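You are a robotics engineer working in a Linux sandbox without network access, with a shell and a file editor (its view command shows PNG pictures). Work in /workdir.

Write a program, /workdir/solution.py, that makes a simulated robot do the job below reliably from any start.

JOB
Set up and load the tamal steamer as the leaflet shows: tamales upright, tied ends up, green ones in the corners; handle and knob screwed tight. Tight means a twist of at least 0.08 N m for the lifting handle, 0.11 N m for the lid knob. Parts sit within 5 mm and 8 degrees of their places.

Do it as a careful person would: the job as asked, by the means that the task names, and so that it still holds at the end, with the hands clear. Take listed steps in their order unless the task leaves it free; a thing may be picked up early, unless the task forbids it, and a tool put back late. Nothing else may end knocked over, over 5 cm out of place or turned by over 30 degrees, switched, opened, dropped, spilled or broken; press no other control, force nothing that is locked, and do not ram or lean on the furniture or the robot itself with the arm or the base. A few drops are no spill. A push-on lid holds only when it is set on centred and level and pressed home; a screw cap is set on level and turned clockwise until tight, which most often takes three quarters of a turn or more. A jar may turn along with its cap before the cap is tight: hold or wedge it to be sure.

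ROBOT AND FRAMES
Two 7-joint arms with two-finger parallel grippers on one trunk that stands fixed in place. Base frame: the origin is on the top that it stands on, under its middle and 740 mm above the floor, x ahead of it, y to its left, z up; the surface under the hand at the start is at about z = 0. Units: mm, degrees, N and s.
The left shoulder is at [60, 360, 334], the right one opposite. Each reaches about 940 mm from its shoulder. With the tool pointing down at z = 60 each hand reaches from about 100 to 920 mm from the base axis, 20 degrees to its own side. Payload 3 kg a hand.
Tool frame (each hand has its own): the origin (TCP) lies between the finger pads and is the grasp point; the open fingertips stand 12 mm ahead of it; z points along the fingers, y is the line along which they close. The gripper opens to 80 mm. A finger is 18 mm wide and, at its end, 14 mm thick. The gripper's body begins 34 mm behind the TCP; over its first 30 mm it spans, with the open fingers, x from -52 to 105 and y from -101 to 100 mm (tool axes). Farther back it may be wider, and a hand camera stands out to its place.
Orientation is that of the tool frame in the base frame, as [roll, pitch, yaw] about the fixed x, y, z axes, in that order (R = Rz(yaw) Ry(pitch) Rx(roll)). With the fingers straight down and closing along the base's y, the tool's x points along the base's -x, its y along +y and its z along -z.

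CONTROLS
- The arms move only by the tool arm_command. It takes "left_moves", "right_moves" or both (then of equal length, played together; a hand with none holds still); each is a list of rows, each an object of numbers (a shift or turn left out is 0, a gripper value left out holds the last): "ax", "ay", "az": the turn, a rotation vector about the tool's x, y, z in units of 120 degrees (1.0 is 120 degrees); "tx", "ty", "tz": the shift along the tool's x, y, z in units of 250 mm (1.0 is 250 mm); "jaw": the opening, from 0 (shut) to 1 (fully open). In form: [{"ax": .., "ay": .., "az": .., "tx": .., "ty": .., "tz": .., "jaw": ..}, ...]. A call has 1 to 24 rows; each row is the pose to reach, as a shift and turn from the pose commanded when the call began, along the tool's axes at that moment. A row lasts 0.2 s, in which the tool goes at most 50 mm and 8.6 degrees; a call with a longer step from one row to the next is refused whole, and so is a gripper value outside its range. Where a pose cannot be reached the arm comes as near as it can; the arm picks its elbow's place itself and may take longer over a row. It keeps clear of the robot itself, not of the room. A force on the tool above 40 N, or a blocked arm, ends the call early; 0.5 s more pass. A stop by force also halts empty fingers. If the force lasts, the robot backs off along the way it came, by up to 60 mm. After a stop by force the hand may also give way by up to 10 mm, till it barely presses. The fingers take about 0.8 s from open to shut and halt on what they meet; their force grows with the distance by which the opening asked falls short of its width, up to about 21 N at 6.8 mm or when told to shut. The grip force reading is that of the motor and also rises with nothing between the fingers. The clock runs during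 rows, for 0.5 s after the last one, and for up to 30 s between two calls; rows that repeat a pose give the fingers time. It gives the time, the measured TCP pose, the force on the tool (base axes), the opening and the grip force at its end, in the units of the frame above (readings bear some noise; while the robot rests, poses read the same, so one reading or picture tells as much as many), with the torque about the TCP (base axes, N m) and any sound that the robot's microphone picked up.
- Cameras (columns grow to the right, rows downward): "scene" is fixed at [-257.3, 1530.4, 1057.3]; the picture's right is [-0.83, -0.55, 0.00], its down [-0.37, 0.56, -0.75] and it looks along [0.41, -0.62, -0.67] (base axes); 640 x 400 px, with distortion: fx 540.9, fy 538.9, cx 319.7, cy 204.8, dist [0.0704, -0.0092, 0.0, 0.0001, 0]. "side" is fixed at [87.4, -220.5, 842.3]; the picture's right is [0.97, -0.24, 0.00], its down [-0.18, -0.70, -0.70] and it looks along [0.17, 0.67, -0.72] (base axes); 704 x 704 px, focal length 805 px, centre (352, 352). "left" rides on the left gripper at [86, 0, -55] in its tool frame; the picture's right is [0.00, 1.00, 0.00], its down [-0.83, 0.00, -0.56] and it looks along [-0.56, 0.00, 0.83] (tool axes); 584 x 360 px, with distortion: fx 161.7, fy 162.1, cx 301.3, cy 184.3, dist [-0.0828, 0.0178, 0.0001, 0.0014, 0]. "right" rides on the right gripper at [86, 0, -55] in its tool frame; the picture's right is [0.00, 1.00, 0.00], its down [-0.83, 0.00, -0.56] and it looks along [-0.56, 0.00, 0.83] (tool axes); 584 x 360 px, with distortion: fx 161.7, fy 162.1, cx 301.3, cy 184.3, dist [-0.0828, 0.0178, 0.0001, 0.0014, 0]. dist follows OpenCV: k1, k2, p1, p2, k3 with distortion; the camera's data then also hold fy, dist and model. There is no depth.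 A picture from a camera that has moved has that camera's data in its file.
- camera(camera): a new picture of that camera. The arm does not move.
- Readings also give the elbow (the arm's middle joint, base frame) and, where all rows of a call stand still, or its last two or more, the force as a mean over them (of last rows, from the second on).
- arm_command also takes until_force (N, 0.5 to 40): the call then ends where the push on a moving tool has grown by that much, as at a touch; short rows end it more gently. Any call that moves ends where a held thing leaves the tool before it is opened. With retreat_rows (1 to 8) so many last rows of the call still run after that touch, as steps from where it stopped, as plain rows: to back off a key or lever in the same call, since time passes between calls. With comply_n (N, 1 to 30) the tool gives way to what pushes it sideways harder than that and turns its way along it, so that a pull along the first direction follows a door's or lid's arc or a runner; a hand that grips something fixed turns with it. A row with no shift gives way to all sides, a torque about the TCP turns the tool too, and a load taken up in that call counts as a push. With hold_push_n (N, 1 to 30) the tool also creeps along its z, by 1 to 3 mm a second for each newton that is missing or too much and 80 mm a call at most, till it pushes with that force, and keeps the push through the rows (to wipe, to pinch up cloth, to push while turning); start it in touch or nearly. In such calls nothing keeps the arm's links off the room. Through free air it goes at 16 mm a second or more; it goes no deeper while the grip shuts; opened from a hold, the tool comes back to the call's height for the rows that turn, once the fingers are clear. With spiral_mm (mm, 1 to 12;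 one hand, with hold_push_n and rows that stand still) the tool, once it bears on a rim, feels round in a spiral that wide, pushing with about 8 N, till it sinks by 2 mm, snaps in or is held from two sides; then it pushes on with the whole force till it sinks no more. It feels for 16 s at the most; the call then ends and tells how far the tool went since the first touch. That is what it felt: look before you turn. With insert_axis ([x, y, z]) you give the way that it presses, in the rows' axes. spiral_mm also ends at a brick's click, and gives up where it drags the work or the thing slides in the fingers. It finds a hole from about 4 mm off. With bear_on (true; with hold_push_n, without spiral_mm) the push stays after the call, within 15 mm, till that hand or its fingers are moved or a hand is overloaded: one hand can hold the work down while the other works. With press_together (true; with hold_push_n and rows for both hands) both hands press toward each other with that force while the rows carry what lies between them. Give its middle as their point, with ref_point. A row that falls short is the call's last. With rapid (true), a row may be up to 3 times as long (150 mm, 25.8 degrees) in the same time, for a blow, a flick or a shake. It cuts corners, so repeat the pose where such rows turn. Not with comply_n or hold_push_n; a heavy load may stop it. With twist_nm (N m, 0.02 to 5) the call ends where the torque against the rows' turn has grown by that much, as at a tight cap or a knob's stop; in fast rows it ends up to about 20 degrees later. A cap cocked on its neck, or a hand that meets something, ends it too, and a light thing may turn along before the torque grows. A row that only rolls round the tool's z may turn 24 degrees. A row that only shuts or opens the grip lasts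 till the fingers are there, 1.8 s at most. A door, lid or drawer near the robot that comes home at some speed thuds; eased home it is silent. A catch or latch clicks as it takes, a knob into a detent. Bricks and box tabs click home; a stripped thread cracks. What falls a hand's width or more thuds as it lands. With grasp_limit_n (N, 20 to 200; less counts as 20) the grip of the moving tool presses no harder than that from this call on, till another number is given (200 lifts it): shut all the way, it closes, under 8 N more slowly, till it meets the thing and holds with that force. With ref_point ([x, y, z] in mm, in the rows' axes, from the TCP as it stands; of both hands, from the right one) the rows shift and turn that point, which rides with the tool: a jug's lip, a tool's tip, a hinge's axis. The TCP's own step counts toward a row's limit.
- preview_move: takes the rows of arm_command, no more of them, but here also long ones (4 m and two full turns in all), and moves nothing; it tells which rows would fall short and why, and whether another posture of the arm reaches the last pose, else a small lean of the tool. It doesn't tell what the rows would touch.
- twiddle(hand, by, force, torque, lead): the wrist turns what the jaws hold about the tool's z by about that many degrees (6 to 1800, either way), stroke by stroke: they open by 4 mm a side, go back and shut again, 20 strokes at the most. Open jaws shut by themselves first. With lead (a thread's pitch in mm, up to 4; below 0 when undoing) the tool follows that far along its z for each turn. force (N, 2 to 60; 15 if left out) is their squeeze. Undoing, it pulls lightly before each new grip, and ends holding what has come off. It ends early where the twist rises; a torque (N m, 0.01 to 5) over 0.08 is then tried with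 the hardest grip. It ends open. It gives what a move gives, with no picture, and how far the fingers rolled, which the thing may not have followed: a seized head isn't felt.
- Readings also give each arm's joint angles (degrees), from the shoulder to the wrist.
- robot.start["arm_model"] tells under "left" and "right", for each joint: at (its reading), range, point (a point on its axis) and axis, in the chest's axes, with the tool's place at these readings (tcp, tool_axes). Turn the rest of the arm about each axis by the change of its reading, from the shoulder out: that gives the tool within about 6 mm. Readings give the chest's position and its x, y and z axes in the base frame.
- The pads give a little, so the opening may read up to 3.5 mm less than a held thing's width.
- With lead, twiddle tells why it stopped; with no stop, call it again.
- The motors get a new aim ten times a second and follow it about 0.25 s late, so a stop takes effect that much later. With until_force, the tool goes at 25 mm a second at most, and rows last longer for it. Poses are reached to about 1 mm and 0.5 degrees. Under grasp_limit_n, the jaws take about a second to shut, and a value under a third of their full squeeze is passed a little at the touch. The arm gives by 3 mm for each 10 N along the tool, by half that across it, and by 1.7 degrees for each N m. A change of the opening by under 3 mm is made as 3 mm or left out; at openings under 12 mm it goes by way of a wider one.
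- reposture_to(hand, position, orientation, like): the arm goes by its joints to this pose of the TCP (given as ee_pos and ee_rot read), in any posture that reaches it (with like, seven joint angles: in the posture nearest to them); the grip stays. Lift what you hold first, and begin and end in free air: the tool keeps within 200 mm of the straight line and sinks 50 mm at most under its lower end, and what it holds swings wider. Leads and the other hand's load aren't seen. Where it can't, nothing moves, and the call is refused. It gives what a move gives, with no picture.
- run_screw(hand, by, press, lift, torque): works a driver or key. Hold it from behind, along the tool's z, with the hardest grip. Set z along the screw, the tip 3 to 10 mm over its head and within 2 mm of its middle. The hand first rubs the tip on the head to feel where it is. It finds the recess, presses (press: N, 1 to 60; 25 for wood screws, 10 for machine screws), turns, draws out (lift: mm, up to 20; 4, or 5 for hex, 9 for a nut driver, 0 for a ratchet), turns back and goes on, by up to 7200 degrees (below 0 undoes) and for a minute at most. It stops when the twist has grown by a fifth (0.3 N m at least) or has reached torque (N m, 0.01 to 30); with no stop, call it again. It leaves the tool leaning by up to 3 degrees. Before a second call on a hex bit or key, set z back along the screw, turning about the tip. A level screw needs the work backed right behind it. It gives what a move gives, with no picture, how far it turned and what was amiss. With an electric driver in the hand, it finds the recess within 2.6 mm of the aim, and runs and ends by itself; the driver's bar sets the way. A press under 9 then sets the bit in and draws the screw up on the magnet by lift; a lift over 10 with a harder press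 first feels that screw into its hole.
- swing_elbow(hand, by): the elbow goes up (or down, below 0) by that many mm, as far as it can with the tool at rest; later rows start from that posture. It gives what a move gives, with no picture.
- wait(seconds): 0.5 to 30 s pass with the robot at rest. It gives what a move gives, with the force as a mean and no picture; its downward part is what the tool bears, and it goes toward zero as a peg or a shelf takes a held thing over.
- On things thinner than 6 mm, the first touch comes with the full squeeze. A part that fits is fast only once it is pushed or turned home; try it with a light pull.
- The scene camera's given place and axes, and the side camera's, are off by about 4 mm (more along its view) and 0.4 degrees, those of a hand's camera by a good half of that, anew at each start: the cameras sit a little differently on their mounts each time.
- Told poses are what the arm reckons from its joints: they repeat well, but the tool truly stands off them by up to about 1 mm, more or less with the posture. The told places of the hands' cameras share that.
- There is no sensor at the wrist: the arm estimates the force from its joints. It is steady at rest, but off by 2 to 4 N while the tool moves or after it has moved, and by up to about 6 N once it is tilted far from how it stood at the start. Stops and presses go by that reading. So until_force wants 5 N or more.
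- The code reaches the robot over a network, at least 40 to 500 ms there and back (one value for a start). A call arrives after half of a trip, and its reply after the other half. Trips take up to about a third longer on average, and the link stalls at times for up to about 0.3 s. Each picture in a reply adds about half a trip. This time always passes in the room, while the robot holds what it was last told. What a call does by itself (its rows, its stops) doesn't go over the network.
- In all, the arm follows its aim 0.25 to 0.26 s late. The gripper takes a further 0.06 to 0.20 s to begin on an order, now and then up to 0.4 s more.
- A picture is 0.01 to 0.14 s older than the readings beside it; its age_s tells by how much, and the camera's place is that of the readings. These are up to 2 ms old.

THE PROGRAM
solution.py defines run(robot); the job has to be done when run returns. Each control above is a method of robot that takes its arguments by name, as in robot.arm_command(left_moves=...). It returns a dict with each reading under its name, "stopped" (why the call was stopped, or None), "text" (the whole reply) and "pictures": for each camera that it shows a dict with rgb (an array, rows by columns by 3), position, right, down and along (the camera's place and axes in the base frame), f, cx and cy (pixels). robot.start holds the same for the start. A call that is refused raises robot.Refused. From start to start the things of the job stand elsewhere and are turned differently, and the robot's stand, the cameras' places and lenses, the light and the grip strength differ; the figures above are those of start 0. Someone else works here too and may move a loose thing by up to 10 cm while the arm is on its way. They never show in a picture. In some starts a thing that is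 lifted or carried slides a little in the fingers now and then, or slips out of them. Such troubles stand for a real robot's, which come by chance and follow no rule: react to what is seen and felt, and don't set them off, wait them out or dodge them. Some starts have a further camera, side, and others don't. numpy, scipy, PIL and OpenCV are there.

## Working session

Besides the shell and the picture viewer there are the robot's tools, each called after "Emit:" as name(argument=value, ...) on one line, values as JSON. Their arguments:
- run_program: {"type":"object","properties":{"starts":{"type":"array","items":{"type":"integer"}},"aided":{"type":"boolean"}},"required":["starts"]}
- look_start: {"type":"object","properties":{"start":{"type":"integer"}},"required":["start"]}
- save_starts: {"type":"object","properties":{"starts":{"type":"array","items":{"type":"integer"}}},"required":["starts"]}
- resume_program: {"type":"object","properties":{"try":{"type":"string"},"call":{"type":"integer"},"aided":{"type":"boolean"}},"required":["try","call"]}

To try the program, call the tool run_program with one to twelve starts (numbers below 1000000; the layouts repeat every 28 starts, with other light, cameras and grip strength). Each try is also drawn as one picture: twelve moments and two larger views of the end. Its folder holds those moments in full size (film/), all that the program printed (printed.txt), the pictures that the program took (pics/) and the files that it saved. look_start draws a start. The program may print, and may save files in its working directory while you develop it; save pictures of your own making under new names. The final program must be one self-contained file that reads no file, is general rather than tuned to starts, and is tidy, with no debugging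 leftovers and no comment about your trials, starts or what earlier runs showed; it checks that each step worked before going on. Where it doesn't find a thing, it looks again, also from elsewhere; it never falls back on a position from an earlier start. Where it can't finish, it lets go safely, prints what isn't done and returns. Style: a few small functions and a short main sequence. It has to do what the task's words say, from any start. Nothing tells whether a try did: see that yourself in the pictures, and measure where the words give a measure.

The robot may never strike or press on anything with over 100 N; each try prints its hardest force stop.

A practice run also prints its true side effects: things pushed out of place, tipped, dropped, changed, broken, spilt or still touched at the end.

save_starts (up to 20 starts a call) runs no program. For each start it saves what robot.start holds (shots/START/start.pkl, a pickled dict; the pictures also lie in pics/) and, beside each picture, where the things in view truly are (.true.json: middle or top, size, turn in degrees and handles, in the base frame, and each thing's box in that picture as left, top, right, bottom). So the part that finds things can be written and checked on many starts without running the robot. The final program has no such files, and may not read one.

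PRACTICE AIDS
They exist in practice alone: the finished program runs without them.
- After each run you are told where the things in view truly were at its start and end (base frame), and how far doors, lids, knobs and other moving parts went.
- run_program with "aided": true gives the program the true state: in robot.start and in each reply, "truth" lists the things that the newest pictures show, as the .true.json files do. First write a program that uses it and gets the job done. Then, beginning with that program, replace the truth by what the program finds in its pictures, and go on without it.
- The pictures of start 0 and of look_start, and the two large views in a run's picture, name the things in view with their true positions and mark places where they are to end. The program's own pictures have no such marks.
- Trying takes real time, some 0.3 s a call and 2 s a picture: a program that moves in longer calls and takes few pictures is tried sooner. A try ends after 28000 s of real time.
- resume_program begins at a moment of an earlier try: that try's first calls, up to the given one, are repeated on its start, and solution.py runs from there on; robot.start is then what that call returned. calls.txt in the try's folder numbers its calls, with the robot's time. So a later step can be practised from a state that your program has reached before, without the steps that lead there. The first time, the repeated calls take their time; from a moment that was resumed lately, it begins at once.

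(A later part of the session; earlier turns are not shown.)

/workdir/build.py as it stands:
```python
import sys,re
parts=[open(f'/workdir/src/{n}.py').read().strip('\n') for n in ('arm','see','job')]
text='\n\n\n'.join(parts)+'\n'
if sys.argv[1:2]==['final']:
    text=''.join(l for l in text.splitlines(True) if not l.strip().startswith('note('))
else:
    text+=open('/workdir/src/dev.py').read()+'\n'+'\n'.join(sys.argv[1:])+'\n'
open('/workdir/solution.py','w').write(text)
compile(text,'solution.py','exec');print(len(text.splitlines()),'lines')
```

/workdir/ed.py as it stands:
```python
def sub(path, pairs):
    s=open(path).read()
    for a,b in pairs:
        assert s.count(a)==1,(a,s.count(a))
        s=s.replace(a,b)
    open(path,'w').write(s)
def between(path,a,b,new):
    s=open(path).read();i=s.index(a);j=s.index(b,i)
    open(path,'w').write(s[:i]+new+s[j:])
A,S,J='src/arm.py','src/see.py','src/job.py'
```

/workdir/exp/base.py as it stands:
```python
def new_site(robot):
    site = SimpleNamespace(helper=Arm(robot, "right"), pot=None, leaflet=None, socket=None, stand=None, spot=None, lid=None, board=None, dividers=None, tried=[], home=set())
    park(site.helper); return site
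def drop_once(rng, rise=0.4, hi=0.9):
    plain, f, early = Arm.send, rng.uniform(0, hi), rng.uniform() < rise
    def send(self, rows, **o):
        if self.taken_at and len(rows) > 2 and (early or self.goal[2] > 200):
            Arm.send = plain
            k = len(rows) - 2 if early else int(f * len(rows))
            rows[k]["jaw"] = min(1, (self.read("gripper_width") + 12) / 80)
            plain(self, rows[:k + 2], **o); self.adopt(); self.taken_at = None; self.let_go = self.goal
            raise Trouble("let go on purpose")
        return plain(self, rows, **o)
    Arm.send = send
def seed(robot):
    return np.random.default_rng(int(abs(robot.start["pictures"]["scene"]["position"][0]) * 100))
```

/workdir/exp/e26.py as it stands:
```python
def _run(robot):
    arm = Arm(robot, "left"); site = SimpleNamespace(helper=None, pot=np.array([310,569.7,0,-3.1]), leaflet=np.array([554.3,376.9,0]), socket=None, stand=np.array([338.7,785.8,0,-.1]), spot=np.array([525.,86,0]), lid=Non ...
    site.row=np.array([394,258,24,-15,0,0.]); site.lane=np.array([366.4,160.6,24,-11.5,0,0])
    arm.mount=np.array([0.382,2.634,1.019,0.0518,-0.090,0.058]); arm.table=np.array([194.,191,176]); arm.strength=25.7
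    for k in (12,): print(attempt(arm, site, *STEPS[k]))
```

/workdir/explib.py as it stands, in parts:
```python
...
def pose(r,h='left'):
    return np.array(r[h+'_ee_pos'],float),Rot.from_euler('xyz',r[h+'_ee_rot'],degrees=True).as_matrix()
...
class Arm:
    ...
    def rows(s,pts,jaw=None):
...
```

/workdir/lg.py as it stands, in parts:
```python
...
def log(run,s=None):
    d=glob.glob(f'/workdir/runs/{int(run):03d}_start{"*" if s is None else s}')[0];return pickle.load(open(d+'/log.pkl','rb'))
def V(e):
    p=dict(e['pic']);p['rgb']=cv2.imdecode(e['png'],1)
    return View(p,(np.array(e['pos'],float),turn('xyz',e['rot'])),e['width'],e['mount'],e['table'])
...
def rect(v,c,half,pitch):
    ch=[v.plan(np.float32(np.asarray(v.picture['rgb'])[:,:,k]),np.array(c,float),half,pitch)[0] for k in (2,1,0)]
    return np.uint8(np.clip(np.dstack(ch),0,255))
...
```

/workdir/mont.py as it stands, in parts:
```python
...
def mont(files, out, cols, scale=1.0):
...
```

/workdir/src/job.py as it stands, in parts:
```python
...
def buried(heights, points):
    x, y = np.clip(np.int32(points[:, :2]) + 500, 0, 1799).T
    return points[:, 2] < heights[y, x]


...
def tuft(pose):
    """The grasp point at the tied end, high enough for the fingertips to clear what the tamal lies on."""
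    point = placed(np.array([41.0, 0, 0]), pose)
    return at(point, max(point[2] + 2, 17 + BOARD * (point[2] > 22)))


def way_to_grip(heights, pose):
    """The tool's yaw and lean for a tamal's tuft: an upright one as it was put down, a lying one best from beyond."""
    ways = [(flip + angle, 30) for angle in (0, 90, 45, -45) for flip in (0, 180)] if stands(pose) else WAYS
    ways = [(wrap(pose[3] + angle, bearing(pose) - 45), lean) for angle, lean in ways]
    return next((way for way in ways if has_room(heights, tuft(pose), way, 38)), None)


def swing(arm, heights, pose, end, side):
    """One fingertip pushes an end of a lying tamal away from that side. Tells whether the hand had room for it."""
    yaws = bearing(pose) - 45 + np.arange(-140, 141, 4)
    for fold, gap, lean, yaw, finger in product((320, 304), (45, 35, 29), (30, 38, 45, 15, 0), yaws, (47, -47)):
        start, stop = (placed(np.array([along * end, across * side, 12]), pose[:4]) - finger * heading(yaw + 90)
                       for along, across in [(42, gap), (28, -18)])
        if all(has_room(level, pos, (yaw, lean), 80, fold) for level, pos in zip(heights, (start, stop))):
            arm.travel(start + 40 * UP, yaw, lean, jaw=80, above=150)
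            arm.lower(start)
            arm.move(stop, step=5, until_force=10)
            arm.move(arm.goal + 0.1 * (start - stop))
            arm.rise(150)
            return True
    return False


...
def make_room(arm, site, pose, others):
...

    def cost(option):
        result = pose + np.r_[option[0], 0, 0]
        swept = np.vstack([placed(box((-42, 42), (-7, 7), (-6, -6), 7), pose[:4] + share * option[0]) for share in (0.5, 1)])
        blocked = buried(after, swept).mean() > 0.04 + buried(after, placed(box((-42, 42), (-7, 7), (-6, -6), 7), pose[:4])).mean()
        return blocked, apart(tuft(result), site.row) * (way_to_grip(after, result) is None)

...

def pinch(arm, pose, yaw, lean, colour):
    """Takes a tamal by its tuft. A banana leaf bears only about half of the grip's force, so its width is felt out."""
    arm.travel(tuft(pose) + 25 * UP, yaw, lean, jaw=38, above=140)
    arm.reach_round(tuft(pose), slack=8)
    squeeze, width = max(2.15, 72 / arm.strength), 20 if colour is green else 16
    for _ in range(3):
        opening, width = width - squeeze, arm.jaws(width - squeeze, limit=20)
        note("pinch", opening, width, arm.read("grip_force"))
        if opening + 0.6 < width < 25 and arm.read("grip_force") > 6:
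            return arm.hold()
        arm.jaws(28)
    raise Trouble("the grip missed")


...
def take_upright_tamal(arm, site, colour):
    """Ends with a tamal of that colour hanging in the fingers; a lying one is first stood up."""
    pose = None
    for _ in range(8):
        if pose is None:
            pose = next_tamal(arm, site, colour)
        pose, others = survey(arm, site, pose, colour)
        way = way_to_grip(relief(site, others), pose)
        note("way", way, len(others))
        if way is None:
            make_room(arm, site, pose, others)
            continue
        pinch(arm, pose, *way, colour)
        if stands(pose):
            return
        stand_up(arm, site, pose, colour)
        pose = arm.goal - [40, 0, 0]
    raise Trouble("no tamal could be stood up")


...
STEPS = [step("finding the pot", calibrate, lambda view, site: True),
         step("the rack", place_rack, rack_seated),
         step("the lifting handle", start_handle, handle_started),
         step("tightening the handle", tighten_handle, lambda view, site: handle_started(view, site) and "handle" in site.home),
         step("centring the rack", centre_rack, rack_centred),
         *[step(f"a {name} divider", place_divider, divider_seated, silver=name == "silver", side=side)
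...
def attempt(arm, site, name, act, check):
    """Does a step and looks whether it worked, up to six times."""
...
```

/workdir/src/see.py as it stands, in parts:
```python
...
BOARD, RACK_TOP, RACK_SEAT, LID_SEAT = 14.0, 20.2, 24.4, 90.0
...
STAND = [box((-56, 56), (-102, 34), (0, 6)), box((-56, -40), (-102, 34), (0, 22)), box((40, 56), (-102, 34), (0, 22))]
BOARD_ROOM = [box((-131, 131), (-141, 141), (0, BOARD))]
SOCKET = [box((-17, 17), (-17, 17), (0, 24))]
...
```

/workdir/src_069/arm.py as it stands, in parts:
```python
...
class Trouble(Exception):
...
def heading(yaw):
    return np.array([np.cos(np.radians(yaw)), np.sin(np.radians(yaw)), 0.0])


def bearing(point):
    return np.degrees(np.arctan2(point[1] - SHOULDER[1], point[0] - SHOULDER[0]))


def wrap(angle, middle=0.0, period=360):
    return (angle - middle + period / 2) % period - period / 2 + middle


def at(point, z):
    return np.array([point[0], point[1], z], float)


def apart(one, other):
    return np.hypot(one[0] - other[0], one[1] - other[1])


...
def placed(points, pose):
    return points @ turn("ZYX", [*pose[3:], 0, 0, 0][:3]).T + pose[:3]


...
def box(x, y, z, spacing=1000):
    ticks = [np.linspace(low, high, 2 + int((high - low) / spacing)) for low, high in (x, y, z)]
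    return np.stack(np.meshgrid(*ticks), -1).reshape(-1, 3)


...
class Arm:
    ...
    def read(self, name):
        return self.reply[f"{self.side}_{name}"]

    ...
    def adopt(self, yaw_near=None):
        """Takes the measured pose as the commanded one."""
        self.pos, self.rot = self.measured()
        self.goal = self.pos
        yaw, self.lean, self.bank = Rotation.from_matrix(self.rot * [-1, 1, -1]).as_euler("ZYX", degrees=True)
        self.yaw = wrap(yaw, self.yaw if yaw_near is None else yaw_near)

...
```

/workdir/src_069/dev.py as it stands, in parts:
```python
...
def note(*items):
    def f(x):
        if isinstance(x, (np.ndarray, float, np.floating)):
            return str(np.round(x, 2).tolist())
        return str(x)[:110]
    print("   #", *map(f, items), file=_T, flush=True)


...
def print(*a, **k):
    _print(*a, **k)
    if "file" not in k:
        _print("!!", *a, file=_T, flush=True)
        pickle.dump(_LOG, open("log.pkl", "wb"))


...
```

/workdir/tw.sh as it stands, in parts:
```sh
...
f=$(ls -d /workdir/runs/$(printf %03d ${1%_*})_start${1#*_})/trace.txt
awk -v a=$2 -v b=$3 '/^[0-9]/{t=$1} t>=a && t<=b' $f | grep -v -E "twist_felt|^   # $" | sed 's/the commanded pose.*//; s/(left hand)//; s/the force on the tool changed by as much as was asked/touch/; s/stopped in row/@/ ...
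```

Emit:
resume_program(try="070_start135", call=403)

```text
start 135: the program ran to its end; ended at 1685 s after 544 calls; force stops 13, the hardest at 40 N; side effects: none; picture: runs/072_start135/film.png
truly, at the start (base frame, mm): tamal steamer pot middle [311.0, 566.0, 49.0], turned -92.0 degrees; steaming rack middle [264.0, 927.0, 25.0], turned -93.0 degrees; silver divider middle [340.0, 734.0, 33.0], turned 0.0 degrees; red divider middle [340.0, 802.0, 33.0], turned 0.0 degrees; silver divider middle [340.0, 700.0, 33.0], turned 0.0 degrees; red divider middle [340.0, 768.0, 33.0], turned 0.0 degrees; banana-leaf tamal middle [421.0, 356.0, 28.0], turned -108.0 degrees; banana-leaf tamal middle [404.0, 293.0, 28.0], turned -103.0 degrees; banana-leaf tamal middle [384.0, 223.0, 28.0], turned -106.0 degrees; banana-leaf tamal middle [367.0, 160.0, 28.0], turned -101.0 degrees; corn-husk tamal middle [292.0, 397.0, 28.0], turned -102.0 degrees; corn-husk tamal middle [272.0, 325.0, 28.0], turned -107.0 degrees; corn-husk tamal middle [255.0, 260.0, 28.0], turned -104.0 degrees; corn-husk tamal middle [235.0, 189.0, 28.0], turned -109.0 degrees; domed steamer lid middle [490.0, 939.0, 34.0], turned -79.0 degrees; lifting handle middle [195.0, 780.0, 39.0], turned -90.0 degrees
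truly, at the end (base frame, mm): tamal steamer pot middle [312.0, 569.0, 49.0], turned -93.0 degrees; steaming rack middle [310.0, 569.0, 29.0], turned 161.0 degrees; silver divider middle [289.0, 570.0, 51.0], turned 87.0 degrees; red divider middle [313.0, 593.0, 51.0], turned -3.0 degrees; silver divider middle [336.0, 568.0, 51.0], turned 87.0 degrees; red divider middle [311.0, 546.0, 51.0], turned -3.0 degrees; banana-leaf tamal middle [523.0, 86.0, 49.0], turned 0.0 degrees; banana-leaf tamal middle [263.0, 526.0, 73.0], turned -93.0 degrees; banana-leaf tamal middle [358.0, 612.0, 73.0], turned -93.0 degrees; banana-leaf tamal middle [268.0, 618.0, 73.0], turned -93.0 degrees; corn-husk tamal middle [288.0, 384.0, 28.0], turned -106.0 degrees; corn-husk tamal middle [272.0, 318.0, 28.0], turned -108.0 degrees; corn-husk tamal middle [253.0, 254.0, 28.0], turned -105.0 degrees; corn-husk tamal middle [231.0, 182.0, 28.0], turned -110.0 degrees; domed steamer lid middle [490.0, 939.0, 34.0], turned -79.0 degrees; lifting handle middle [310.0, 569.0, 81.0], turned -158.0 degrees
Trouble with a green tamal: no tamal could be stood up.
Trouble with a green tamal: no tamal could be stood up.
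Trouble with a green tamal: no tamal could be stood up.
Trouble with a green tamal: no tamal could be stood up.
Trouble with a green tamal: it was lost from sight.
Trouble with a green tamal: no tamal could be stood up.
False
```

```bash
cd /workdir; grep -E "^(==|!!|   #)" runs/072_start135/trace.txt | grep -v close| head -40 | cut -c1-150
```

```text
== a green tamal {'colour': 'green', 'cell': (45.5, -45.5), 'axis': 0}
   # survey [288.56, 456.52, 16.56, 164.6, 1.32, 0.0]
   # way None 2
   # make room [81.95, -22.57, -0.0, 0.0] False 197.18
   # survey [368.51, 434.58, 17.92, 165.64, 1.22, 0.0]
   # way None 3
   # make room [82.35, -21.07, -0.0, 0.0] False 166.55
   # survey [448.97, 415.48, 14.53, 164.31, 1.58, 0.0]
   # way None 1
   # make room [7.41, 10.71, 0.0, -38.0] False 0.0
   # survey [449.07, 415.55, 15.68, 164.8, 0.91, 0.0]
   # way None 1
   # make room [7.32, 10.77, 0.0, -38.0] False 0.0
   # survey [448.98, 415.52, 14.9, 164.6, 0.23, 0.0]
   # way None 1
   # make room [7.36, 10.75, 0.0, -38.0] False 0.0
   # survey [448.93, 415.42, 15.19, 164.36, 0.77, 0.0]
   # way None 1
   # make room [7.4, 10.71, 0.0, -38.0] False 0.0
   # survey [448.98, 415.38, 15.13, 164.31, 1.18, 0.0]
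   # way None 1
   # make room [7.41, 10.71, 0.0, -38.0] False 0.0
   # survey [449.01, 415.28, 15.05, 164.37, 1.2, 0.0]
   # way None 1
   # make room [7.4, 10.72, 0.0, -38.0] False 0.0
!! Trouble with a green tamal: no tamal could be stood up.
   # 
   # pot [309.9, 569.63, 0.0, -3.14]
   # tuft 0.0
   # survey [448.95, 415.47, 15.39, 164.15, 1.54, 0.0]
   # way None 1
   # make room [7.44, 10.69, 0.0, -38.0] False 0.0
   # survey [449.1, 415.47, 14.73, 164.28, 1.5, 0.0]
   # way None 1
   # make room [7.42, 10.7, 0.0, -38.0] False 0.0
   # survey [449.01, 415.33, 15.84, 164.15, 2.08, 0.0]
   # way None 1
   # make room [7.44, 10.69, 0.0, -38.0] False 0.0
   # survey [449.1, 415.04, 15.81, 164.12, 2.18, 0.0]
   # way None 1
```

```bash
cd /workdir; grep -E "swing|limit" runs/072_start135/trace.txt | sed 's/the commanded pose.*//; s/(left hand)//; s/the force on the tool changed by as much as was asked/touch/' | head -14 | cut -c1-200; echo; grep -E "^(==|!!|   #|   look)" runs/072_start135/trace.txt | tail -50 | cut -c1-130
```

```text
766 l travel<swing n1 482.7,346.5,149.9 y-0 l30 F 1.3,-0.4,0.6 T -0.39 w 80.0 0.1 q -18,13,20,130,-4,68,5
770 l travel<swing n19 428.6,349.0,150.4 y-137 l30 F -0.3,-0.3,-0.3 T -0.01 w 80.0 0.0 q -18,-11,18,164,-78,17,-62
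772 l travel<swing n3 428.9,348.7,67.0 y-137 l30 F -0.1,0.3,1.1 T 0.17 w 80.0 0.0 q -19,10,20,156,-109,24,-32
774 l lower<swing n8 428.5,349.1,29.0 y-137 l30 F 0.2,-0.7,0.4 T 0.18 w 80.0 0.2 q -22,18,22,153,-117,29,-24 stopped in row 8 : the force on the tool passed its limit at 40 N (the readings are from af
775 l lower<swing n1 428.7,349.0,29.0 y-137 l30 F -0.7,-0.3,6.2 T 0.15 w 80.0 0.0 q -21,18,22,153,-117,29,-24
776 l swing<make_room n13 429.3,349.5,29.0 y-137 l30 F -0.6,0.6,0.4 T 0.04 w 80.0 0.0 q -21,18,22,153,-117,29,-24 stopped in row 2 : touch; 
777 l swing<make_room n1 426.4,344.5,28.8 y-137 l30 F -1.5,-0.4,-0.9 T 0.07 w 80.0 0.1 q -21,18,22,153,-116,30,-24
779 l swing<make_room n4 425.8,343.7,149.8 y-137 l30 F -0.7,1.2,-0.1 T 0.08 w 80.0 0.1 q -20,-12,21,165,-77,17,-62
787 l travel<swing n1 488.9,345.4,149.9 y-0 l30 F 1.2,-0.8,0.5 T -0.14 w 80.0 0.0 q -19,14,21,128,-4,68,5
792 l travel<swing n19 428.5,349.4,149.9 y-137 l30 F 0.2,0.8,1.0 T 0.11 w 80.0 0.0 q -19,-11,19,164,-79,17,-62
793 l travel<swing n3 429.2,349.3,67.8 y-137 l30 F -0.5,0.9,1.9 T 0.12 w 80.0 0.1 q -20,9,20,156,-109,24,-32
796 l lower<swing n8 428.3,348.6,28.9 y-137 l30 F -1.9,0.0,4.9 T 0.22 w 80.0 0.0 q -23,18,23,153,-117,30,-24
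797 l swing<make_room n13 432.2,355.2,28.7 y-137 l30 F 1.0,1.7,4.3 T 0.24 w 80.0 0.0 q -23,19,22,153,-117,29,-25 stopped in row 3 : touch; 
798 l swing<make_room n1 429.6,350.4,28.8 y-137 l30 F 1.2,4.0,8.9 T 0.17 w 80.0 0.1 q -23,19,23,153,-117,30,-24

   # way None 1
   # make room [7.32, 10.77, 0.0, -38.0] False 0.0
   look 85
   # close [448.47, 415.8, 24.0, 164.5, 0.0, 0.0]
   look 86
   # survey [449.35, 415.51, 16.17, 164.56, 0.37, 0.0]
   # way None 1
   # make room [7.36, 10.74, 0.0, -38.0] False 0.0
   look 87
   # close [448.28, 416.06, 24.0, 164.63, 0.0, 0.0]
   look 88
   # survey [449.31, 415.78, 15.59, 164.59, 0.54, 0.0]
   # way None 1
   # make room [7.36, 10.74, 0.0, -38.0] False 0.0
   look 89
   # close [448.38, 416.2, 24.0, 164.3, 0.0, 0.0]
   look 90
   # survey [449.45, 415.77, 15.72, 164.6, -0.14, 0.0]
   # way None 1
   # make room [7.36, 10.74, 0.0, -38.0] False 0.0
   look 91
   # close [448.12, 415.78, 24.0, 164.45, 0.0, 0.0]
   look 92
   # survey [449.07, 415.57, 17.08, 164.57, -0.04, 0.0]
   # way None 1
   # make room [7.36, 10.74, 0.0, -38.0] False 0.0
   look 93
   # close [457.61, 422.86, 24.0, 126.09, 0.0, 0.0]
   look 94
   # close [458.07, 423.35, 24.0, 126.31, 0.0, 0.0]
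   look 95
   # survey [458.48, 422.9, 16.3, 126.36, 0.02, 0.0]
   # way (np.float64(-53.64089025491758), 30) 1
   # pinch 17.2 19.8 14.7
   look 96
   # close [363.86, 161.07, 24.0, -12.01, 0.0, 0.0]
   look 97
   # close [363.61, 161.02, 24.0, -11.52, 0.0, 0.0]
   look 98
   # survey [364.6, 160.9, 30.73, -11.12, 1.54, 0.0]
   # way (np.float64(-11.124839746104726), 30) 3
   # pinch 17.2 19.8 15.0
   look 99
   # plumb -56.0
!! Trouble with a green tamal: no tamal could be stood up.
   # 
   look 100
   # pot [310.21, 569.6, 0.0, -3.18]
   # tuft 0.0
!! False
```

```bash
cd /workdir; cat > /tmp/p.py <<'EOF'
from ed import *
sub(S,[('(-141, 141), (0, BOARD))]','(-141, 141), (0, BOARD + 4))]')])
sub(J,[('''    for fold, gap, lean, yaw, finger in product((320, 304), (45, 35, 29), (30, 38, 45, 15, 0), yaws, (47, -47)):
        start, stop = (placed(np.array([along * end, across * side, 12]), pose[:4]) - finger * heading(yaw + 90)
''','''    for z, fold, gap, lean, yaw, finger in product((12, 17), (320, 304), (45, 35, 29), (30, 38, 45, 15, 0), yaws, (47, -47)):
        start, stop = (placed(np.array([along * end, across * side, z]), pose[:4]) - finger * heading(yaw + 90)
'''),('bearing(pose) - 45 + np.arange(-140, 141, 4)','bearing(pose) - 45 + np.arange(-140, 141, 5)')])
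between(J,'    def cost(option):','def pinch(arm,','''    def blocked(change):
        return buried(after, placed(box((-42, 42), (-7, 7), (-6, -6), 7), pose[:4] + change)).mean()

    def cost(option):
        result = pose + np.r_[option[0], 0, 0]
        repeats = sum(apart(result, other) < 8 and abs(wrap(result[3] - other[3])) < 10 for other in site.aimed)
        return repeats, apart(tuft(result), site.row) * (way_to_grip(after, result) is None)

    for change, act in sorted(options, key=cost):
        note("make room", change, *cost([change]))
        if max(blocked(change / 2), blocked(change)) < blocked(0) + 0.06 and act():
            return site.aimed.append(pose[:4] + change)
    raise Trouble("the hand has no room at the tamal")


''')
sub(J,[('tried=[], home','tried=[], aimed=[], home'),('''    pose = None
    for _ in range(8):''','''    pose = None
    for _ in range(10):''')])
sub('exp/base.py',[('tried=[], home','tried=[], aimed=[], home')])
sub('exp/e26.py',[('tried=[], home','tried=[], aimed=[], home')])
EOF
PYTHONPATH=. python3 /tmp/p.py; python3 build.py "$(cat exp/base.py exp/e26.py)"
```

```text
1629 lines
```

Emit:
resume_program(try="070_start135", call=403)

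```text
start 135: the program ran to its end; ended at 884 s after 101 calls; force stops 0; side effects: none; picture: runs/073_start135/film.png
truly, at the start (base frame, mm): tamal steamer pot middle [311.0, 566.0, 49.0], turned -92.0 degrees; steaming rack middle [264.0, 927.0, 25.0], turned -93.0 degrees; silver divider middle [340.0, 734.0, 33.0], turned 0.0 degrees; red divider middle [340.0, 802.0, 33.0], turned 0.0 degrees; silver divider middle [340.0, 700.0, 33.0], turned 0.0 degrees; red divider middle [340.0, 768.0, 33.0], turned 0.0 degrees; banana-leaf tamal middle [421.0, 356.0, 28.0], turned -108.0 degrees; banana-leaf tamal middle [404.0, 293.0, 28.0], turned -103.0 degrees; banana-leaf tamal middle [384.0, 223.0, 28.0], turned -106.0 degrees; banana-leaf tamal middle [367.0, 160.0, 28.0], turned -101.0 degrees; corn-husk tamal middle [292.0, 397.0, 28.0], turned -102.0 degrees; corn-husk tamal middle [272.0, 325.0, 28.0], turned -107.0 degrees; corn-husk tamal middle [255.0, 260.0, 28.0], turned -104.0 degrees; corn-husk tamal middle [235.0, 189.0, 28.0], turned -109.0 degrees; domed steamer lid middle [490.0, 939.0, 34.0], turned -79.0 degrees; lifting handle middle [195.0, 780.0, 39.0], turned -90.0 degrees
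truly, at the end (base frame, mm): tamal steamer pot middle [312.0, 569.0, 49.0], turned -93.0 degrees; steaming rack middle [310.0, 569.0, 29.0], turned 161.0 degrees; silver divider middle [289.0, 570.0, 51.0], turned 87.0 degrees; red divider middle [313.0, 593.0, 51.0], turned -3.0 degrees; silver divider middle [336.0, 568.0, 51.0], turned 87.0 degrees; red divider middle [311.0, 546.0, 51.0], turned -3.0 degrees; banana-leaf tamal middle [355.0, 522.0, 73.0], turned 87.0 degrees; banana-leaf tamal middle [263.0, 526.0, 73.0], turned -93.0 degrees; banana-leaf tamal middle [358.0, 612.0, 73.0], turned -93.0 degrees; banana-leaf tamal middle [268.0, 618.0, 73.0], turned -93.0 degrees; corn-husk tamal middle [288.0, 392.0, 28.0], turned -105.0 degrees; corn-husk tamal middle [272.0, 325.0, 28.0], turned -107.0 degrees; corn-husk tamal middle [255.0, 260.0, 28.0], turned -104.0 degrees; corn-husk tamal middle [235.0, 189.0, 28.0], turned -109.0 degrees; domed steamer lid middle [490.0, 939.0, 34.0], turned -79.0 degrees; lifting handle middle [310.0, 569.0, 81.0], turned -158.0 degrees
True
```

```bash
cd /workdir; grep -E "^(==|!!|   #)" runs/073_start135/trace.txt | grep -v close| head -40 | cut -c1-150
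```

```text
== a green tamal {'colour': 'green', 'cell': (45.5, -45.5), 'axis': 0}
   # survey [288.66, 456.35, 17.46, 164.57, -0.25, 0.0]
   # way None 3
   # make room [81.94, -22.61, -0.0, 0.0] 0 196.97
   # survey [369.09, 434.72, 17.48, 165.44, 0.78, 0.0]
   # way None 2
   # make room [1.01, -12.98, 0.0, 38.0] 0 159.75
   # make room [82.27, -21.36, -0.0, 0.0] 0 166.6
   # survey [447.04, 417.12, 12.94, 164.17, 1.06, 0.0]
   # way None 1
   # make room [7.44, 10.69, 0.0, -38.0] 0 0.0
   # survey [460.33, 431.33, 16.06, 132.91, -1.71, 0.0]
   # way (np.float64(-47.085642324818735), 30) 1
   # pinch 17.2 19.8 14.3
   # survey [365.21, 160.57, 30.11, -11.71, 1.41, 0.0]
   # way (np.float64(-11.709045823866518), 30) 2
   # pinch 17.2 19.8 14.5
   # plumb -56.0
   # survey [525.36, 88.43, 48.09, -90.0, -90.0, 0.0]
   # way (np.float64(-90.00000000000001), 30) 0
   # pinch 17.2 20.4 16.2
   # pot [309.86, 569.8, 0.0, -3.15]
   # tuft 1.0
!! True
```

```bash
cd /workdir; cat > exp/e27.py <<'EOF'
def drop_over_pot(rng):
    plain = Arm.send
    def send(self, rows, **o):
        if self.taken_at and len(rows) > 2 and self.goal[2] > 220 and self.lean > 20:
            Arm.send = plain
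            k = int(rng.uniform(0.25, 0.95) * len(rows))
            rows[k]["jaw"] = min(1, (self.read("gripper_width") + 10) / 80)
            plain(self, rows[:k + 2], **o); self.adopt(); self.taken_at = None; self.let_go = self.goal
            raise Trouble("let go on purpose")
        return plain(self, rows, **o)
    Arm.send = send
    return plain
def _run(robot):
    arm = Arm(robot, "left"); site = new_site(robot); rng = seed(robot)
    for k, d in enumerate(STEPS[:17]):
        plain = drop_over_pot(rng) if k in (9, 11, 12, 13, 15, 16) else Arm.send
        ok = attempt(arm, site, *d)
        Arm.send = plain
        if not ok: print("FAILED", k); break
EOF
python3 build.py "$(cat exp/base.py exp/e27.py)"
```

```text
1643 lines
```

Emit:
run_program(starts=[1,2,3,4,5,6], aided=true)

```text
start 1: the program ran to its end; ended at 677 s after 449 calls; force stops 0; side effects: none; picture: runs/074_start1/film.png
truly, at the start (base frame, mm): tamal steamer pot middle [337.0, 556.0, 49.0], turned -89.0 degrees; steaming rack middle [153.0, 919.0, 25.0], turned -79.0 degrees; silver divider middle [340.0, 734.0, 33.0], turned 0.0 degrees; red divider middle [340.0, 802.0, 33.0], turned 0.0 degrees; silver divider middle [340.0, 700.0, 33.0], turned 0.0 degrees; red divider middle [340.0, 768.0, 33.0], turned 0.0 degrees; banana-leaf tamal middle [402.0, 359.0, 28.0], turned -100.0 degrees; banana-leaf tamal middle [394.0, 294.0, 28.0], turned -95.0 degrees; banana-leaf tamal middle [385.0, 222.0, 28.0], turned -98.0 degrees; banana-leaf tamal middle [377.0, 157.0, 28.0], turned -93.0 degrees; corn-husk tamal middle [268.0, 381.0, 28.0], turned -94.0 degrees; corn-husk tamal middle [259.0, 307.0, 28.0], turned -99.0 degrees; corn-husk tamal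 middle [251.0, 240.0, 28.0], turned -96.0 degrees; corn-husk tamal middle [242.0, 166.0, 28.0], turned -101.0 degrees; domed steamer lid middle [515.0, 949.0, 34.0], turned -86.0 degrees; lifting handle middle [195.0, 780.0, 39.0], turned -90.0 degrees
truly, at the end (base frame, mm): tamal steamer pot middle [337.0, 556.0, 49.0], turned -89.0 degrees; steaming rack middle [338.0, 555.0, 29.0], turned -148.0 degrees; silver divider middle [314.0, 558.0, 51.0], turned 91.0 degrees; red divider middle [336.0, 580.0, 51.0], turned 0.0 degrees; silver divider middle [361.0, 557.0, 51.0], turned 91.0 degrees; red divider middle [338.0, 534.0, 51.0], turned 0.0 degrees; banana-leaf tamal middle [270.0, 529.0, 104.0], turned -11.0 degrees; banana-leaf tamal middle [383.0, 600.0, 73.0], turned -89.0 degrees; banana-leaf tamal middle [292.0, 600.0, 73.0], turned -90.0 degrees; banana-leaf tamal middle [278.0, 557.0, 73.0], turned -2.0 degrees; corn-husk tamal middle [268.0, 381.0, 28.0], turned -94.0 degrees; corn-husk tamal middle [259.0, 307.0, 28.0], turned -99.0 degrees; corn-husk tamal middle [251.0, 240.0, 28.0], turned -96.0 degrees; corn-husk tamal middle [242.0, 166.0, 28.0], turned -101.0 degrees; domed steamer lid middle [515.0, 949.0, 34.0], turned -86.0 degrees; lifting handle middle [338.0, 555.0, 81.0], turned -126.0 degrees
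Trouble with a green tamal: let go on purpose.
Trouble with a green tamal: it slipped out of the fingers.
Trouble with a green tamal: the grip missed.
Trouble with a green tamal: let go on purpose.
Trouble with a green tamal: it was lost from sight.
Trouble with a green tamal: it was lost from sight.
Trouble with a green tamal: it was lost from sight.
FAILED 11

start 2: the program ran to its end; ended at 911 s after 568 calls; force stops 4, the hardest at 40 N; side effects: none; picture: runs/074_start2/film.png
truly, at the start (base frame, mm): tamal steamer pot middle [303.0, 570.0, 49.0], turned -94.0 degrees; steaming rack middle [141.0, 923.0, 25.0], turned -125.0 degrees; silver divider middle [340.0, 734.0, 33.0], turned 0.0 degrees; red divider middle [340.0, 802.0, 33.0], turned 0.0 degrees; silver divider middle [340.0, 700.0, 33.0], turned 0.0 degrees; red divider middle [340.0, 768.0, 33.0], turned 0.0 degrees; banana-leaf tamal middle [368.0, 403.0, 28.0], turned -90.0 degrees; banana-leaf tamal middle [372.0, 337.0, 28.0], turned -85.0 degrees; banana-leaf tamal middle [375.0, 265.0, 28.0], turned -88.0 degrees; banana-leaf tamal middle [378.0, 199.0, 28.0], turned -83.0 degrees; corn-husk tamal middle [233.0, 401.0, 28.0], turned -84.0 degrees; corn-husk tamal middle [237.0, 327.0, 28.0], turned -89.0 degrees; corn-husk tamal middle [240.0, 260.0, 28.0], turned -86.0 degrees; corn-husk tamal middle [244.0, 185.0, 28.0], turned -91.0 degrees; domed steamer lid middle [530.0, 940.0, 34.0], turned -71.0 degrees; lifting handle middle [195.0, 780.0, 39.0], turned -90.0 degrees
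truly, at the end (base frame, mm): tamal steamer pot middle [302.0, 570.0, 49.0], turned -94.0 degrees; steaming rack middle [302.0, 571.0, 29.0], turned -163.0 degrees; silver divider middle [280.0, 571.0, 51.0], turned 86.0 degrees; red divider middle [304.0, 594.0, 51.0], turned -5.0 degrees; silver divider middle [326.0, 569.0, 51.0], turned 86.0 degrees; red divider middle [301.0, 547.0, 51.0], turned -3.0 degrees; banana-leaf tamal middle [329.0, 461.0, 61.0], turned -143.0 degrees; banana-leaf tamal middle [351.0, 613.0, 73.0], turned -94.0 degrees; banana-leaf tamal middle [260.0, 617.0, 73.0], turned -94.0 degrees; banana-leaf tamal middle [233.0, 577.0, 100.0], turned -115.0 degrees; corn-husk tamal middle [233.0, 401.0, 28.0], turned -84.0 degrees; corn-husk tamal middle [237.0, 327.0, 28.0], turned -89.0 degrees; corn-husk tamal middle [240.0, 260.0, 28.0], turned -86.0 degrees; corn-husk tamal middle [244.0, 185.0, 28.0], turned -91.0 degrees; domed steamer lid middle [530.0, 940.0, 34.0], turned -71.0 degrees; lifting handle middle [302.0, 571.0, 81.0], turned -89.0 degrees
Trouble with a silver divider: it does not go into its place.
Trouble with a green tamal: let go on purpose.
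Trouble with a green tamal: the grip missed.
Trouble with a green tamal: let go on purpose.
Trouble with a green tamal: it was lost from sight.
Trouble with a green tamal: it was lost from sight.
Trouble with a green tamal: it was lost from sight.
Trouble with a green tamal: it was lost from sight.
FAILED 11

start 3: the program ran to its end; ended at 891 s after 537 calls; force stops 0; side effects: none; picture: runs/074_start3/film.png
truly, at the start (base frame, mm): tamal steamer pot middle [356.0, 555.0, 49.0], turned -88.0 degrees; steaming rack middle [220.0, 939.0, 25.0], turned -105.0 degrees; silver divider middle [340.0, 734.0, 33.0], turned 0.0 degrees; red divider middle [340.0, 802.0, 33.0], turned 0.0 degrees; silver divider middle [340.0, 700.0, 33.0], turned 0.0 degrees; red divider middle [340.0, 768.0, 33.0], turned 0.0 degrees; banana-leaf tamal middle [409.0, 369.0, 28.0], turned -95.0 degrees; banana-leaf tamal middle [407.0, 304.0, 28.0], turned -90.0 degrees; banana-leaf tamal middle [405.0, 231.0, 28.0], turned -93.0 degrees; banana-leaf tamal middle [403.0, 165.0, 28.0], turned -88.0 degrees; corn-husk tamal middle [274.0, 378.0, 28.0], turned -89.0 degrees; corn-husk tamal middle [272.0, 304.0, 28.0], turned -94.0 degrees; corn-husk tamal middle [270.0, 237.0, 28.0], turned -91.0 degrees; corn-husk tamal middle [268.0, 163.0, 28.0], turned -96.0 degrees; domed steamer lid middle [449.0, 933.0, 34.0], turned -95.0 degrees; lifting handle middle [195.0, 780.0, 39.0], turned -90.0 degrees
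truly, at the end (base frame, mm): tamal steamer pot middle [356.0, 553.0, 49.0], turned -88.0 degrees; steaming rack middle [355.0, 552.0, 29.0], turned -149.0 degrees; silver divider middle [332.0, 551.0, 51.0], turned 92.0 degrees; red divider middle [355.0, 576.0, 51.0], turned 2.0 degrees; silver divider middle [379.0, 553.0, 51.0], turned 93.0 degrees; red divider middle [357.0, 529.0, 51.0], turned 3.0 degrees; banana-leaf tamal middle [309.0, 504.0, 73.0], turned -40.0 degrees; banana-leaf tamal middle [397.0, 599.0, 73.0], turned -88.0 degrees; banana-leaf tamal middle [307.0, 595.0, 73.0], turned -87.0 degrees; banana-leaf tamal middle [362.0, 506.0, 73.0], turned -131.0 degrees; corn-husk tamal middle [274.0, 378.0, 28.0], turned -89.0 degrees; corn-husk tamal middle [272.0, 304.0, 28.0], turned -94.0 degrees; corn-husk tamal middle [270.0, 237.0, 28.0], turned -91.0 degrees; corn-husk tamal middle [268.0, 163.0, 28.0], turned -96.0 degrees; domed steamer lid middle [449.0, 933.0, 34.0], turned -95.0 degrees; lifting handle middle [355.0, 552.0, 81.0], turned -101.0 degrees
Trouble with a green tamal: the grip missed.
Trouble with a green tamal: let go on purpose.
Trouble with a green tamal: let go on purpose.
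Trouble with a green tamal: it is nowhere to be seen.
Trouble with a green tamal: it is nowhere to be seen.
Trouble with a green tamal: it is nowhere to be seen.
Trouble with a green tamal: it is nowhere to be seen.
Trouble with a green tamal: it is nowhere to be seen.
Trouble with a green tamal: it is nowhere to be seen.
FAILED 12

start 4: the program ran to its end; ended at 781 s after 464 calls; force stops 0; side effects: none; picture: runs/074_start4/film.png
truly, at the start (base frame, mm): tamal steamer pot middle [298.0, 534.0, 49.0], turned -88.0 degrees; steaming rack middle [258.0, 926.0, 25.0], turned -94.0 degrees; silver divider middle [340.0, 734.0, 33.0], turned 0.0 degrees; red divider middle [340.0, 802.0, 33.0], turned 0.0 degrees; silver divider middle [340.0, 700.0, 33.0], turned 0.0 degrees; red divider middle [340.0, 768.0, 33.0], turned 0.0 degrees; banana-leaf tamal middle [401.0, 339.0, 28.0], turned -104.0 degrees; banana-leaf tamal middle [389.0, 274.0, 28.0], turned -99.0 degrees; banana-leaf tamal middle [375.0, 203.0, 28.0], turned -102.0 degrees; banana-leaf tamal middle [362.0, 139.0, 28.0], turned -97.0 degrees; corn-husk tamal middle [270.0, 370.0, 28.0], turned -98.0 degrees; corn-husk tamal middle [255.0, 297.0, 28.0], turned -103.0 degrees; corn-husk tamal middle [243.0, 230.0, 28.0], turned -100.0 degrees; corn-husk tamal middle [228.0, 158.0, 28.0], turned -105.0 degrees; domed steamer lid middle [490.0, 932.0, 34.0], turned -100.0 degrees; lifting handle middle [195.0, 780.0, 39.0], turned -90.0 degrees
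truly, at the end (base frame, mm): tamal steamer pot middle [298.0, 534.0, 49.0], turned -88.0 degrees; steaming rack middle [299.0, 534.0, 29.0], turned -135.0 degrees; silver divider middle [275.0, 536.0, 51.0], turned 92.0 degrees; red divider middle [298.0, 560.0, 51.0], turned 2.0 degrees; silver divider middle [322.0, 537.0, 51.0], turned 92.0 degrees; red divider middle [299.0, 513.0, 51.0], turned 2.0 degrees; banana-leaf tamal middle [248.0, 504.0, 94.0], turned -156.0 degrees; banana-leaf tamal middle [343.0, 581.0, 73.0], turned -88.0 degrees; banana-leaf tamal middle [252.0, 578.0, 73.0], turned -88.0 degrees; banana-leaf tamal middle [303.0, 490.0, 73.0], turned -159.0 degrees; corn-husk tamal middle [270.0, 370.0, 28.0], turned -98.0 degrees; corn-husk tamal middle [255.0, 297.0, 28.0], turned -103.0 degrees; corn-husk tamal middle [243.0, 230.0, 28.0], turned -100.0 degrees; corn-husk tamal middle [228.0, 158.0, 28.0], turned -105.0 degrees; domed steamer lid middle [490.0, 932.0, 34.0], turned -100.0 degrees; lifting handle middle [299.0, 534.0, 81.0], turned -97.0 degrees
Trouble with a red divider: it slipped out of the fingers.
Trouble with a green tamal: let go on purpose.
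Trouble with a green tamal: let go on purpose.
Trouble with a green tamal: it was lost from sight.
Trouble with a green tamal: it was lost from sight.
Trouble with a green tamal: it was lost from sight.
Trouble with a green tamal: it was lost from sight.
Trouble with a green tamal: it was lost from sight.
Trouble with a green tamal: it was lost from sight.
FAILED 12

start 5: the program ran to its end; ended at 1447 s after 878 calls; force stops 0; side effects: none; picture: runs/074_start5/film.png
truly, at the start (base frame, mm): tamal steamer pot middle [340.0, 562.0, 49.0], turned -87.0 degrees; steaming rack middle [239.0, 919.0, 25.0], turned -101.0 degrees; silver divider middle [340.0, 734.0, 33.0], turned 0.0 degrees; red divider middle [340.0, 802.0, 33.0], turned 0.0 degrees; silver divider middle [340.0, 700.0, 33.0], turned 0.0 degrees; red divider middle [340.0, 768.0, 33.0], turned 0.0 degrees; banana-leaf tamal middle [393.0, 348.0, 28.0], turned -108.0 degrees; banana-leaf tamal middle [377.0, 284.0, 28.0], turned -103.0 degrees; banana-leaf tamal middle [358.0, 214.0, 28.0], turned -106.0 degrees; banana-leaf tamal middle [341.0, 150.0, 28.0], turned -101.0 degrees; corn-husk tamal middle [264.0, 387.0, 28.0], turned -102.0 degrees; corn-husk tamal middle [245.0, 315.0, 28.0], turned -107.0 degrees; corn-husk tamal middle [228.0, 250.0, 28.0], turned -104.0 degrees; corn-husk tamal middle [209.0, 178.0, 28.0], turned -109.0 degrees; domed steamer lid middle [466.0, 969.0, 34.0], turned -110.0 degrees; lifting handle middle [195.0, 780.0, 39.0], turned -90.0 degrees
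truly, at the end (base frame, mm): tamal steamer pot middle [340.0, 562.0, 49.0], turned -87.0 degrees; steaming rack middle [339.0, 563.0, 29.0], turned -142.0 degrees; silver divider middle [316.0, 561.0, 51.0], turned 93.0 degrees; red divider middle [338.0, 586.0, 51.0], turned 3.0 degrees; silver divider middle [363.0, 564.0, 51.0], turned 93.0 degrees; red divider middle [341.0, 539.0, 51.0], turned 3.0 degrees; banana-leaf tamal middle [296.0, 515.0, 73.0], turned -87.0 degrees; banana-leaf tamal middle [382.0, 608.0, 73.0], turned -87.0 degrees; banana-leaf tamal middle [290.0, 607.0, 73.0], turned -87.0 degrees; banana-leaf tamal middle [365.0, 517.0, 92.0], turned -70.0 degrees; corn-husk tamal middle [248.0, 456.0, 17.0], turned -91.0 degrees; corn-husk tamal middle [335.0, 610.0, 73.0], turned 3.0 degrees; corn-husk tamal middle [290.0, 562.0, 73.0], turned -87.0 degrees; corn-husk tamal middle [374.0, 417.0, 49.0], turned -124.0 degrees; domed steamer lid middle [466.0, 969.0, 34.0], turned -110.0 degrees; lifting handle middle [339.0, 563.0, 81.0], turned -97.0 degrees
Trouble with a green tamal: let go on purpose.
Trouble with a green tamal: let go on purpose.
Trouble with a green tamal: the fingers met something.
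Trouble with a green tamal: it is nowhere to be seen.
Trouble with a green tamal: it is nowhere to be seen.
Trouble with a green tamal: it is nowhere to be seen.
Trouble with a corn tamal: let go on purpose.
Trouble with a corn tamal: let go on purpose.
Trouble with a corn tamal: it does not go into its place.
Trouble with a corn tamal: the hand has no room at the tamal.
Trouble with a corn tamal: the hand has no room at the tamal.
Trouble with a corn tamal: the hand has no room at the tamal.
Trouble with a corn tamal: the hand has no room at the tamal.
FAILED 15

start 6: the program ran to its end; ended at 1590 s after 730 calls; force stops 0; side effects: none; picture: runs/074_start6/film.png
truly, at the start (base frame, mm): tamal steamer pot middle [354.0, 587.0, 49.0], turned -90.0 degrees; steaming rack middle [268.0, 967.0, 25.0], turned -70.0 degrees; silver divider middle [340.0, 734.0, 33.0], turned 0.0 degrees; red divider middle [340.0, 802.0, 33.0], turned 0.0 degrees; silver divider middle [340.0, 700.0, 33.0], turned 0.0 degrees; red divider middle [340.0, 768.0, 33.0], turned 0.0 degrees; banana-leaf tamal middle [411.0, 335.0, 28.0], turned -115.0 degrees; banana-leaf tamal middle [386.0, 274.0, 28.0], turned -110.0 degrees; banana-leaf tamal middle [359.0, 207.0, 28.0], turned -113.0 degrees; banana-leaf tamal middle [334.0, 146.0, 28.0], turned -108.0 degrees; corn-husk tamal middle [288.0, 391.0, 28.0], turned -109.0 degrees; corn-husk tamal middle [260.0, 322.0, 28.0], turned -114.0 degrees; corn-husk tamal middle [234.0, 259.0, 28.0], turned -111.0 degrees; corn-husk tamal middle [206.0, 191.0, 28.0], turned -116.0 degrees; domed steamer lid middle [490.0, 952.0, 34.0], turned -97.0 degrees; lifting handle middle [195.0, 780.0, 39.0], turned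 -90.0 degrees
truly, at the end (base frame, mm): tamal steamer pot middle [354.0, 587.0, 49.0], turned -90.0 degrees; steaming rack middle [356.0, 587.0, 29.0], turned -116.0 degrees; silver divider middle [331.0, 587.0, 51.0], turned 90.0 degrees; red divider middle [354.0, 610.0, 51.0], turned 0.0 degrees; silver divider middle [378.0, 587.0, 51.0], turned -90.0 degrees; red divider middle [354.0, 563.0, 51.0], turned -180.0 degrees; banana-leaf tamal middle [299.0, 473.0, 14.0], turned 96.0 degrees; banana-leaf tamal middle [399.0, 631.0, 73.0], turned -89.0 degrees; banana-leaf tamal middle [309.0, 630.0, 73.0], turned -90.0 degrees; banana-leaf tamal middle [309.0, 539.0, 73.0], turned -89.0 degrees; corn-husk tamal middle [274.0, 370.0, 28.0], turned -127.0 degrees; corn-husk tamal middle [260.0, 322.0, 28.0], turned -114.0 degrees; corn-husk tamal middle [234.0, 259.0, 28.0], turned -111.0 degrees; corn-husk tamal middle [206.0, 191.0, 28.0], turned -116.0 degrees; domed steamer lid middle [490.0, 952.0, 34.0], turned -97.0 degrees; lifting handle middle [356.0, 587.0, 81.0], turned -98.0 degrees
Trouble with a red divider: it slipped out of the fingers.
Trouble with a green tamal: let go on purpose.
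Trouble with a green tamal: let go on purpose.
Trouble with a green tamal: it slipped out of the fingers.
Trouble with a green tamal: the hand has no room at the tamal.
Trouble with a green tamal: the hand has no room at the tamal.
Trouble with a green tamal: the hand has no room at the tamal.
Trouble with a green tamal: the hand has no room at the tamal.
Trouble with a green tamal: the hand has no room at the tamal.
Trouble with a green tamal: the hand has no room at the tamal.
FAILED 12
```

```bash
cd /workdir; cat > o1.py <<'EOF'
from lg import *
import re
ims=[]
for s in range(1,7):
    t=open(f'runs/074_start{s}/trace.txt').read();L=log(74,s)
    for m in re.finditer(r'(\d+ l \S+ n\d+ (\S+) .*)\n!! Trouble with a (\w+) tamal: (let go on purpose|it slipped)(?:.*\n)*?   look (\d+)',t):
        e=L[int(m[5])];v=V(e);pot=np.array([x for x in e['truth'] if 'pot' in x['name']][0]['centre'])
        T=[x for x in e['truth'] if 'tamal' in x['name'] and 'pot' not in x['name'] and apart(x['centre'],pot)<170 and abs(x['centre'][2]-28)>1]
        print(s,m[5],m[3],m[4][:6],np.round(np.array(eval(m[2]))-at(pot,0)),[np.round(np.array(x['centre'])-at(pot,0)).astype(int).tolist() for x in T])
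        ims.append(cv2.resize(rect(v,at(pot,98),140,0.8),None,fx=1,fy=1))
print(T[0])
mont(ims,'v/a.png',4)
EOF
python3 o1.py
```

```text
1 40 green let go [-37.  28. 228.] [[-59, 1, 73]]
1 60 green it sli [ 105. -204.   95.] [[46, 44, 73], [-45, 44, 73], [-59, 1, 73]]
1 72 green let go [-44. -46. 228.] [[-67, -27, 104], [46, 44, 73], [-45, 44, 73], [-59, 1, 73]]
2 40 green let go [-31.  30. 229.] [[-69, 7, 100]]
2 68 green let go [  8. -96. 227.] [[27, -109, 61], [49, 43, 73], [-42, 47, 73], [-69, 7, 100]]
3 49 green let go [-14. -26. 228.] [[6, -47, 73]]
3 73 green let go [  13. -120.  228.] [[22, -118, 49], [41, 46, 73], [-49, 42, 73], [6, -47, 73]]
4 41 green let go [ -8. -23. 228.] [[6, -56, 73]]
4 65 green let go [-15. -76. 227.] [[-50, -30, 94], [45, 47, 73], [-46, 44, 73], [5, -44, 73]]
5 38 green let go [-15. -23. 228.] [[24, -45, 92]]
5 62 green let go [   5. -107.  228.] [[42, 46, 73], [-50, 45, 73], [24, -45, 92]]
5 106 corn let go [ -6. -69. 227.] [[-44, -47, 73], [42, 46, 73], [-50, 45, 73], [24, -45, 92], [41, -138, 18]]
5 130 corn let go [  40. -130.  228.] [[-44, -47, 73], [42, 46, 73], [-50, 45, 73], [24, -45, 92], [-5, 48, 73], [-50, 0, 73], [44, -136, 49]]
6 57 green let go [  4. -59. 228.] []
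6 81 green let go [  12. -119.  228.] [[-98, -121, 14], [45, 44, 73], [-46, 43, 73]]
6 85 green it sli [  63. -212.   94.] [[-98, -121, 14], [45, 44, 73], [-46, 43, 73]]
{'name': 'banana-leaf tamal', 'centre': [256.0, 466.0, 14.0], 'size': [36.0, 29.0, 98.0], 'yaw': 97.0, 'tilt': 90, 'foot_top_z': [0.0, 29.0]}
```

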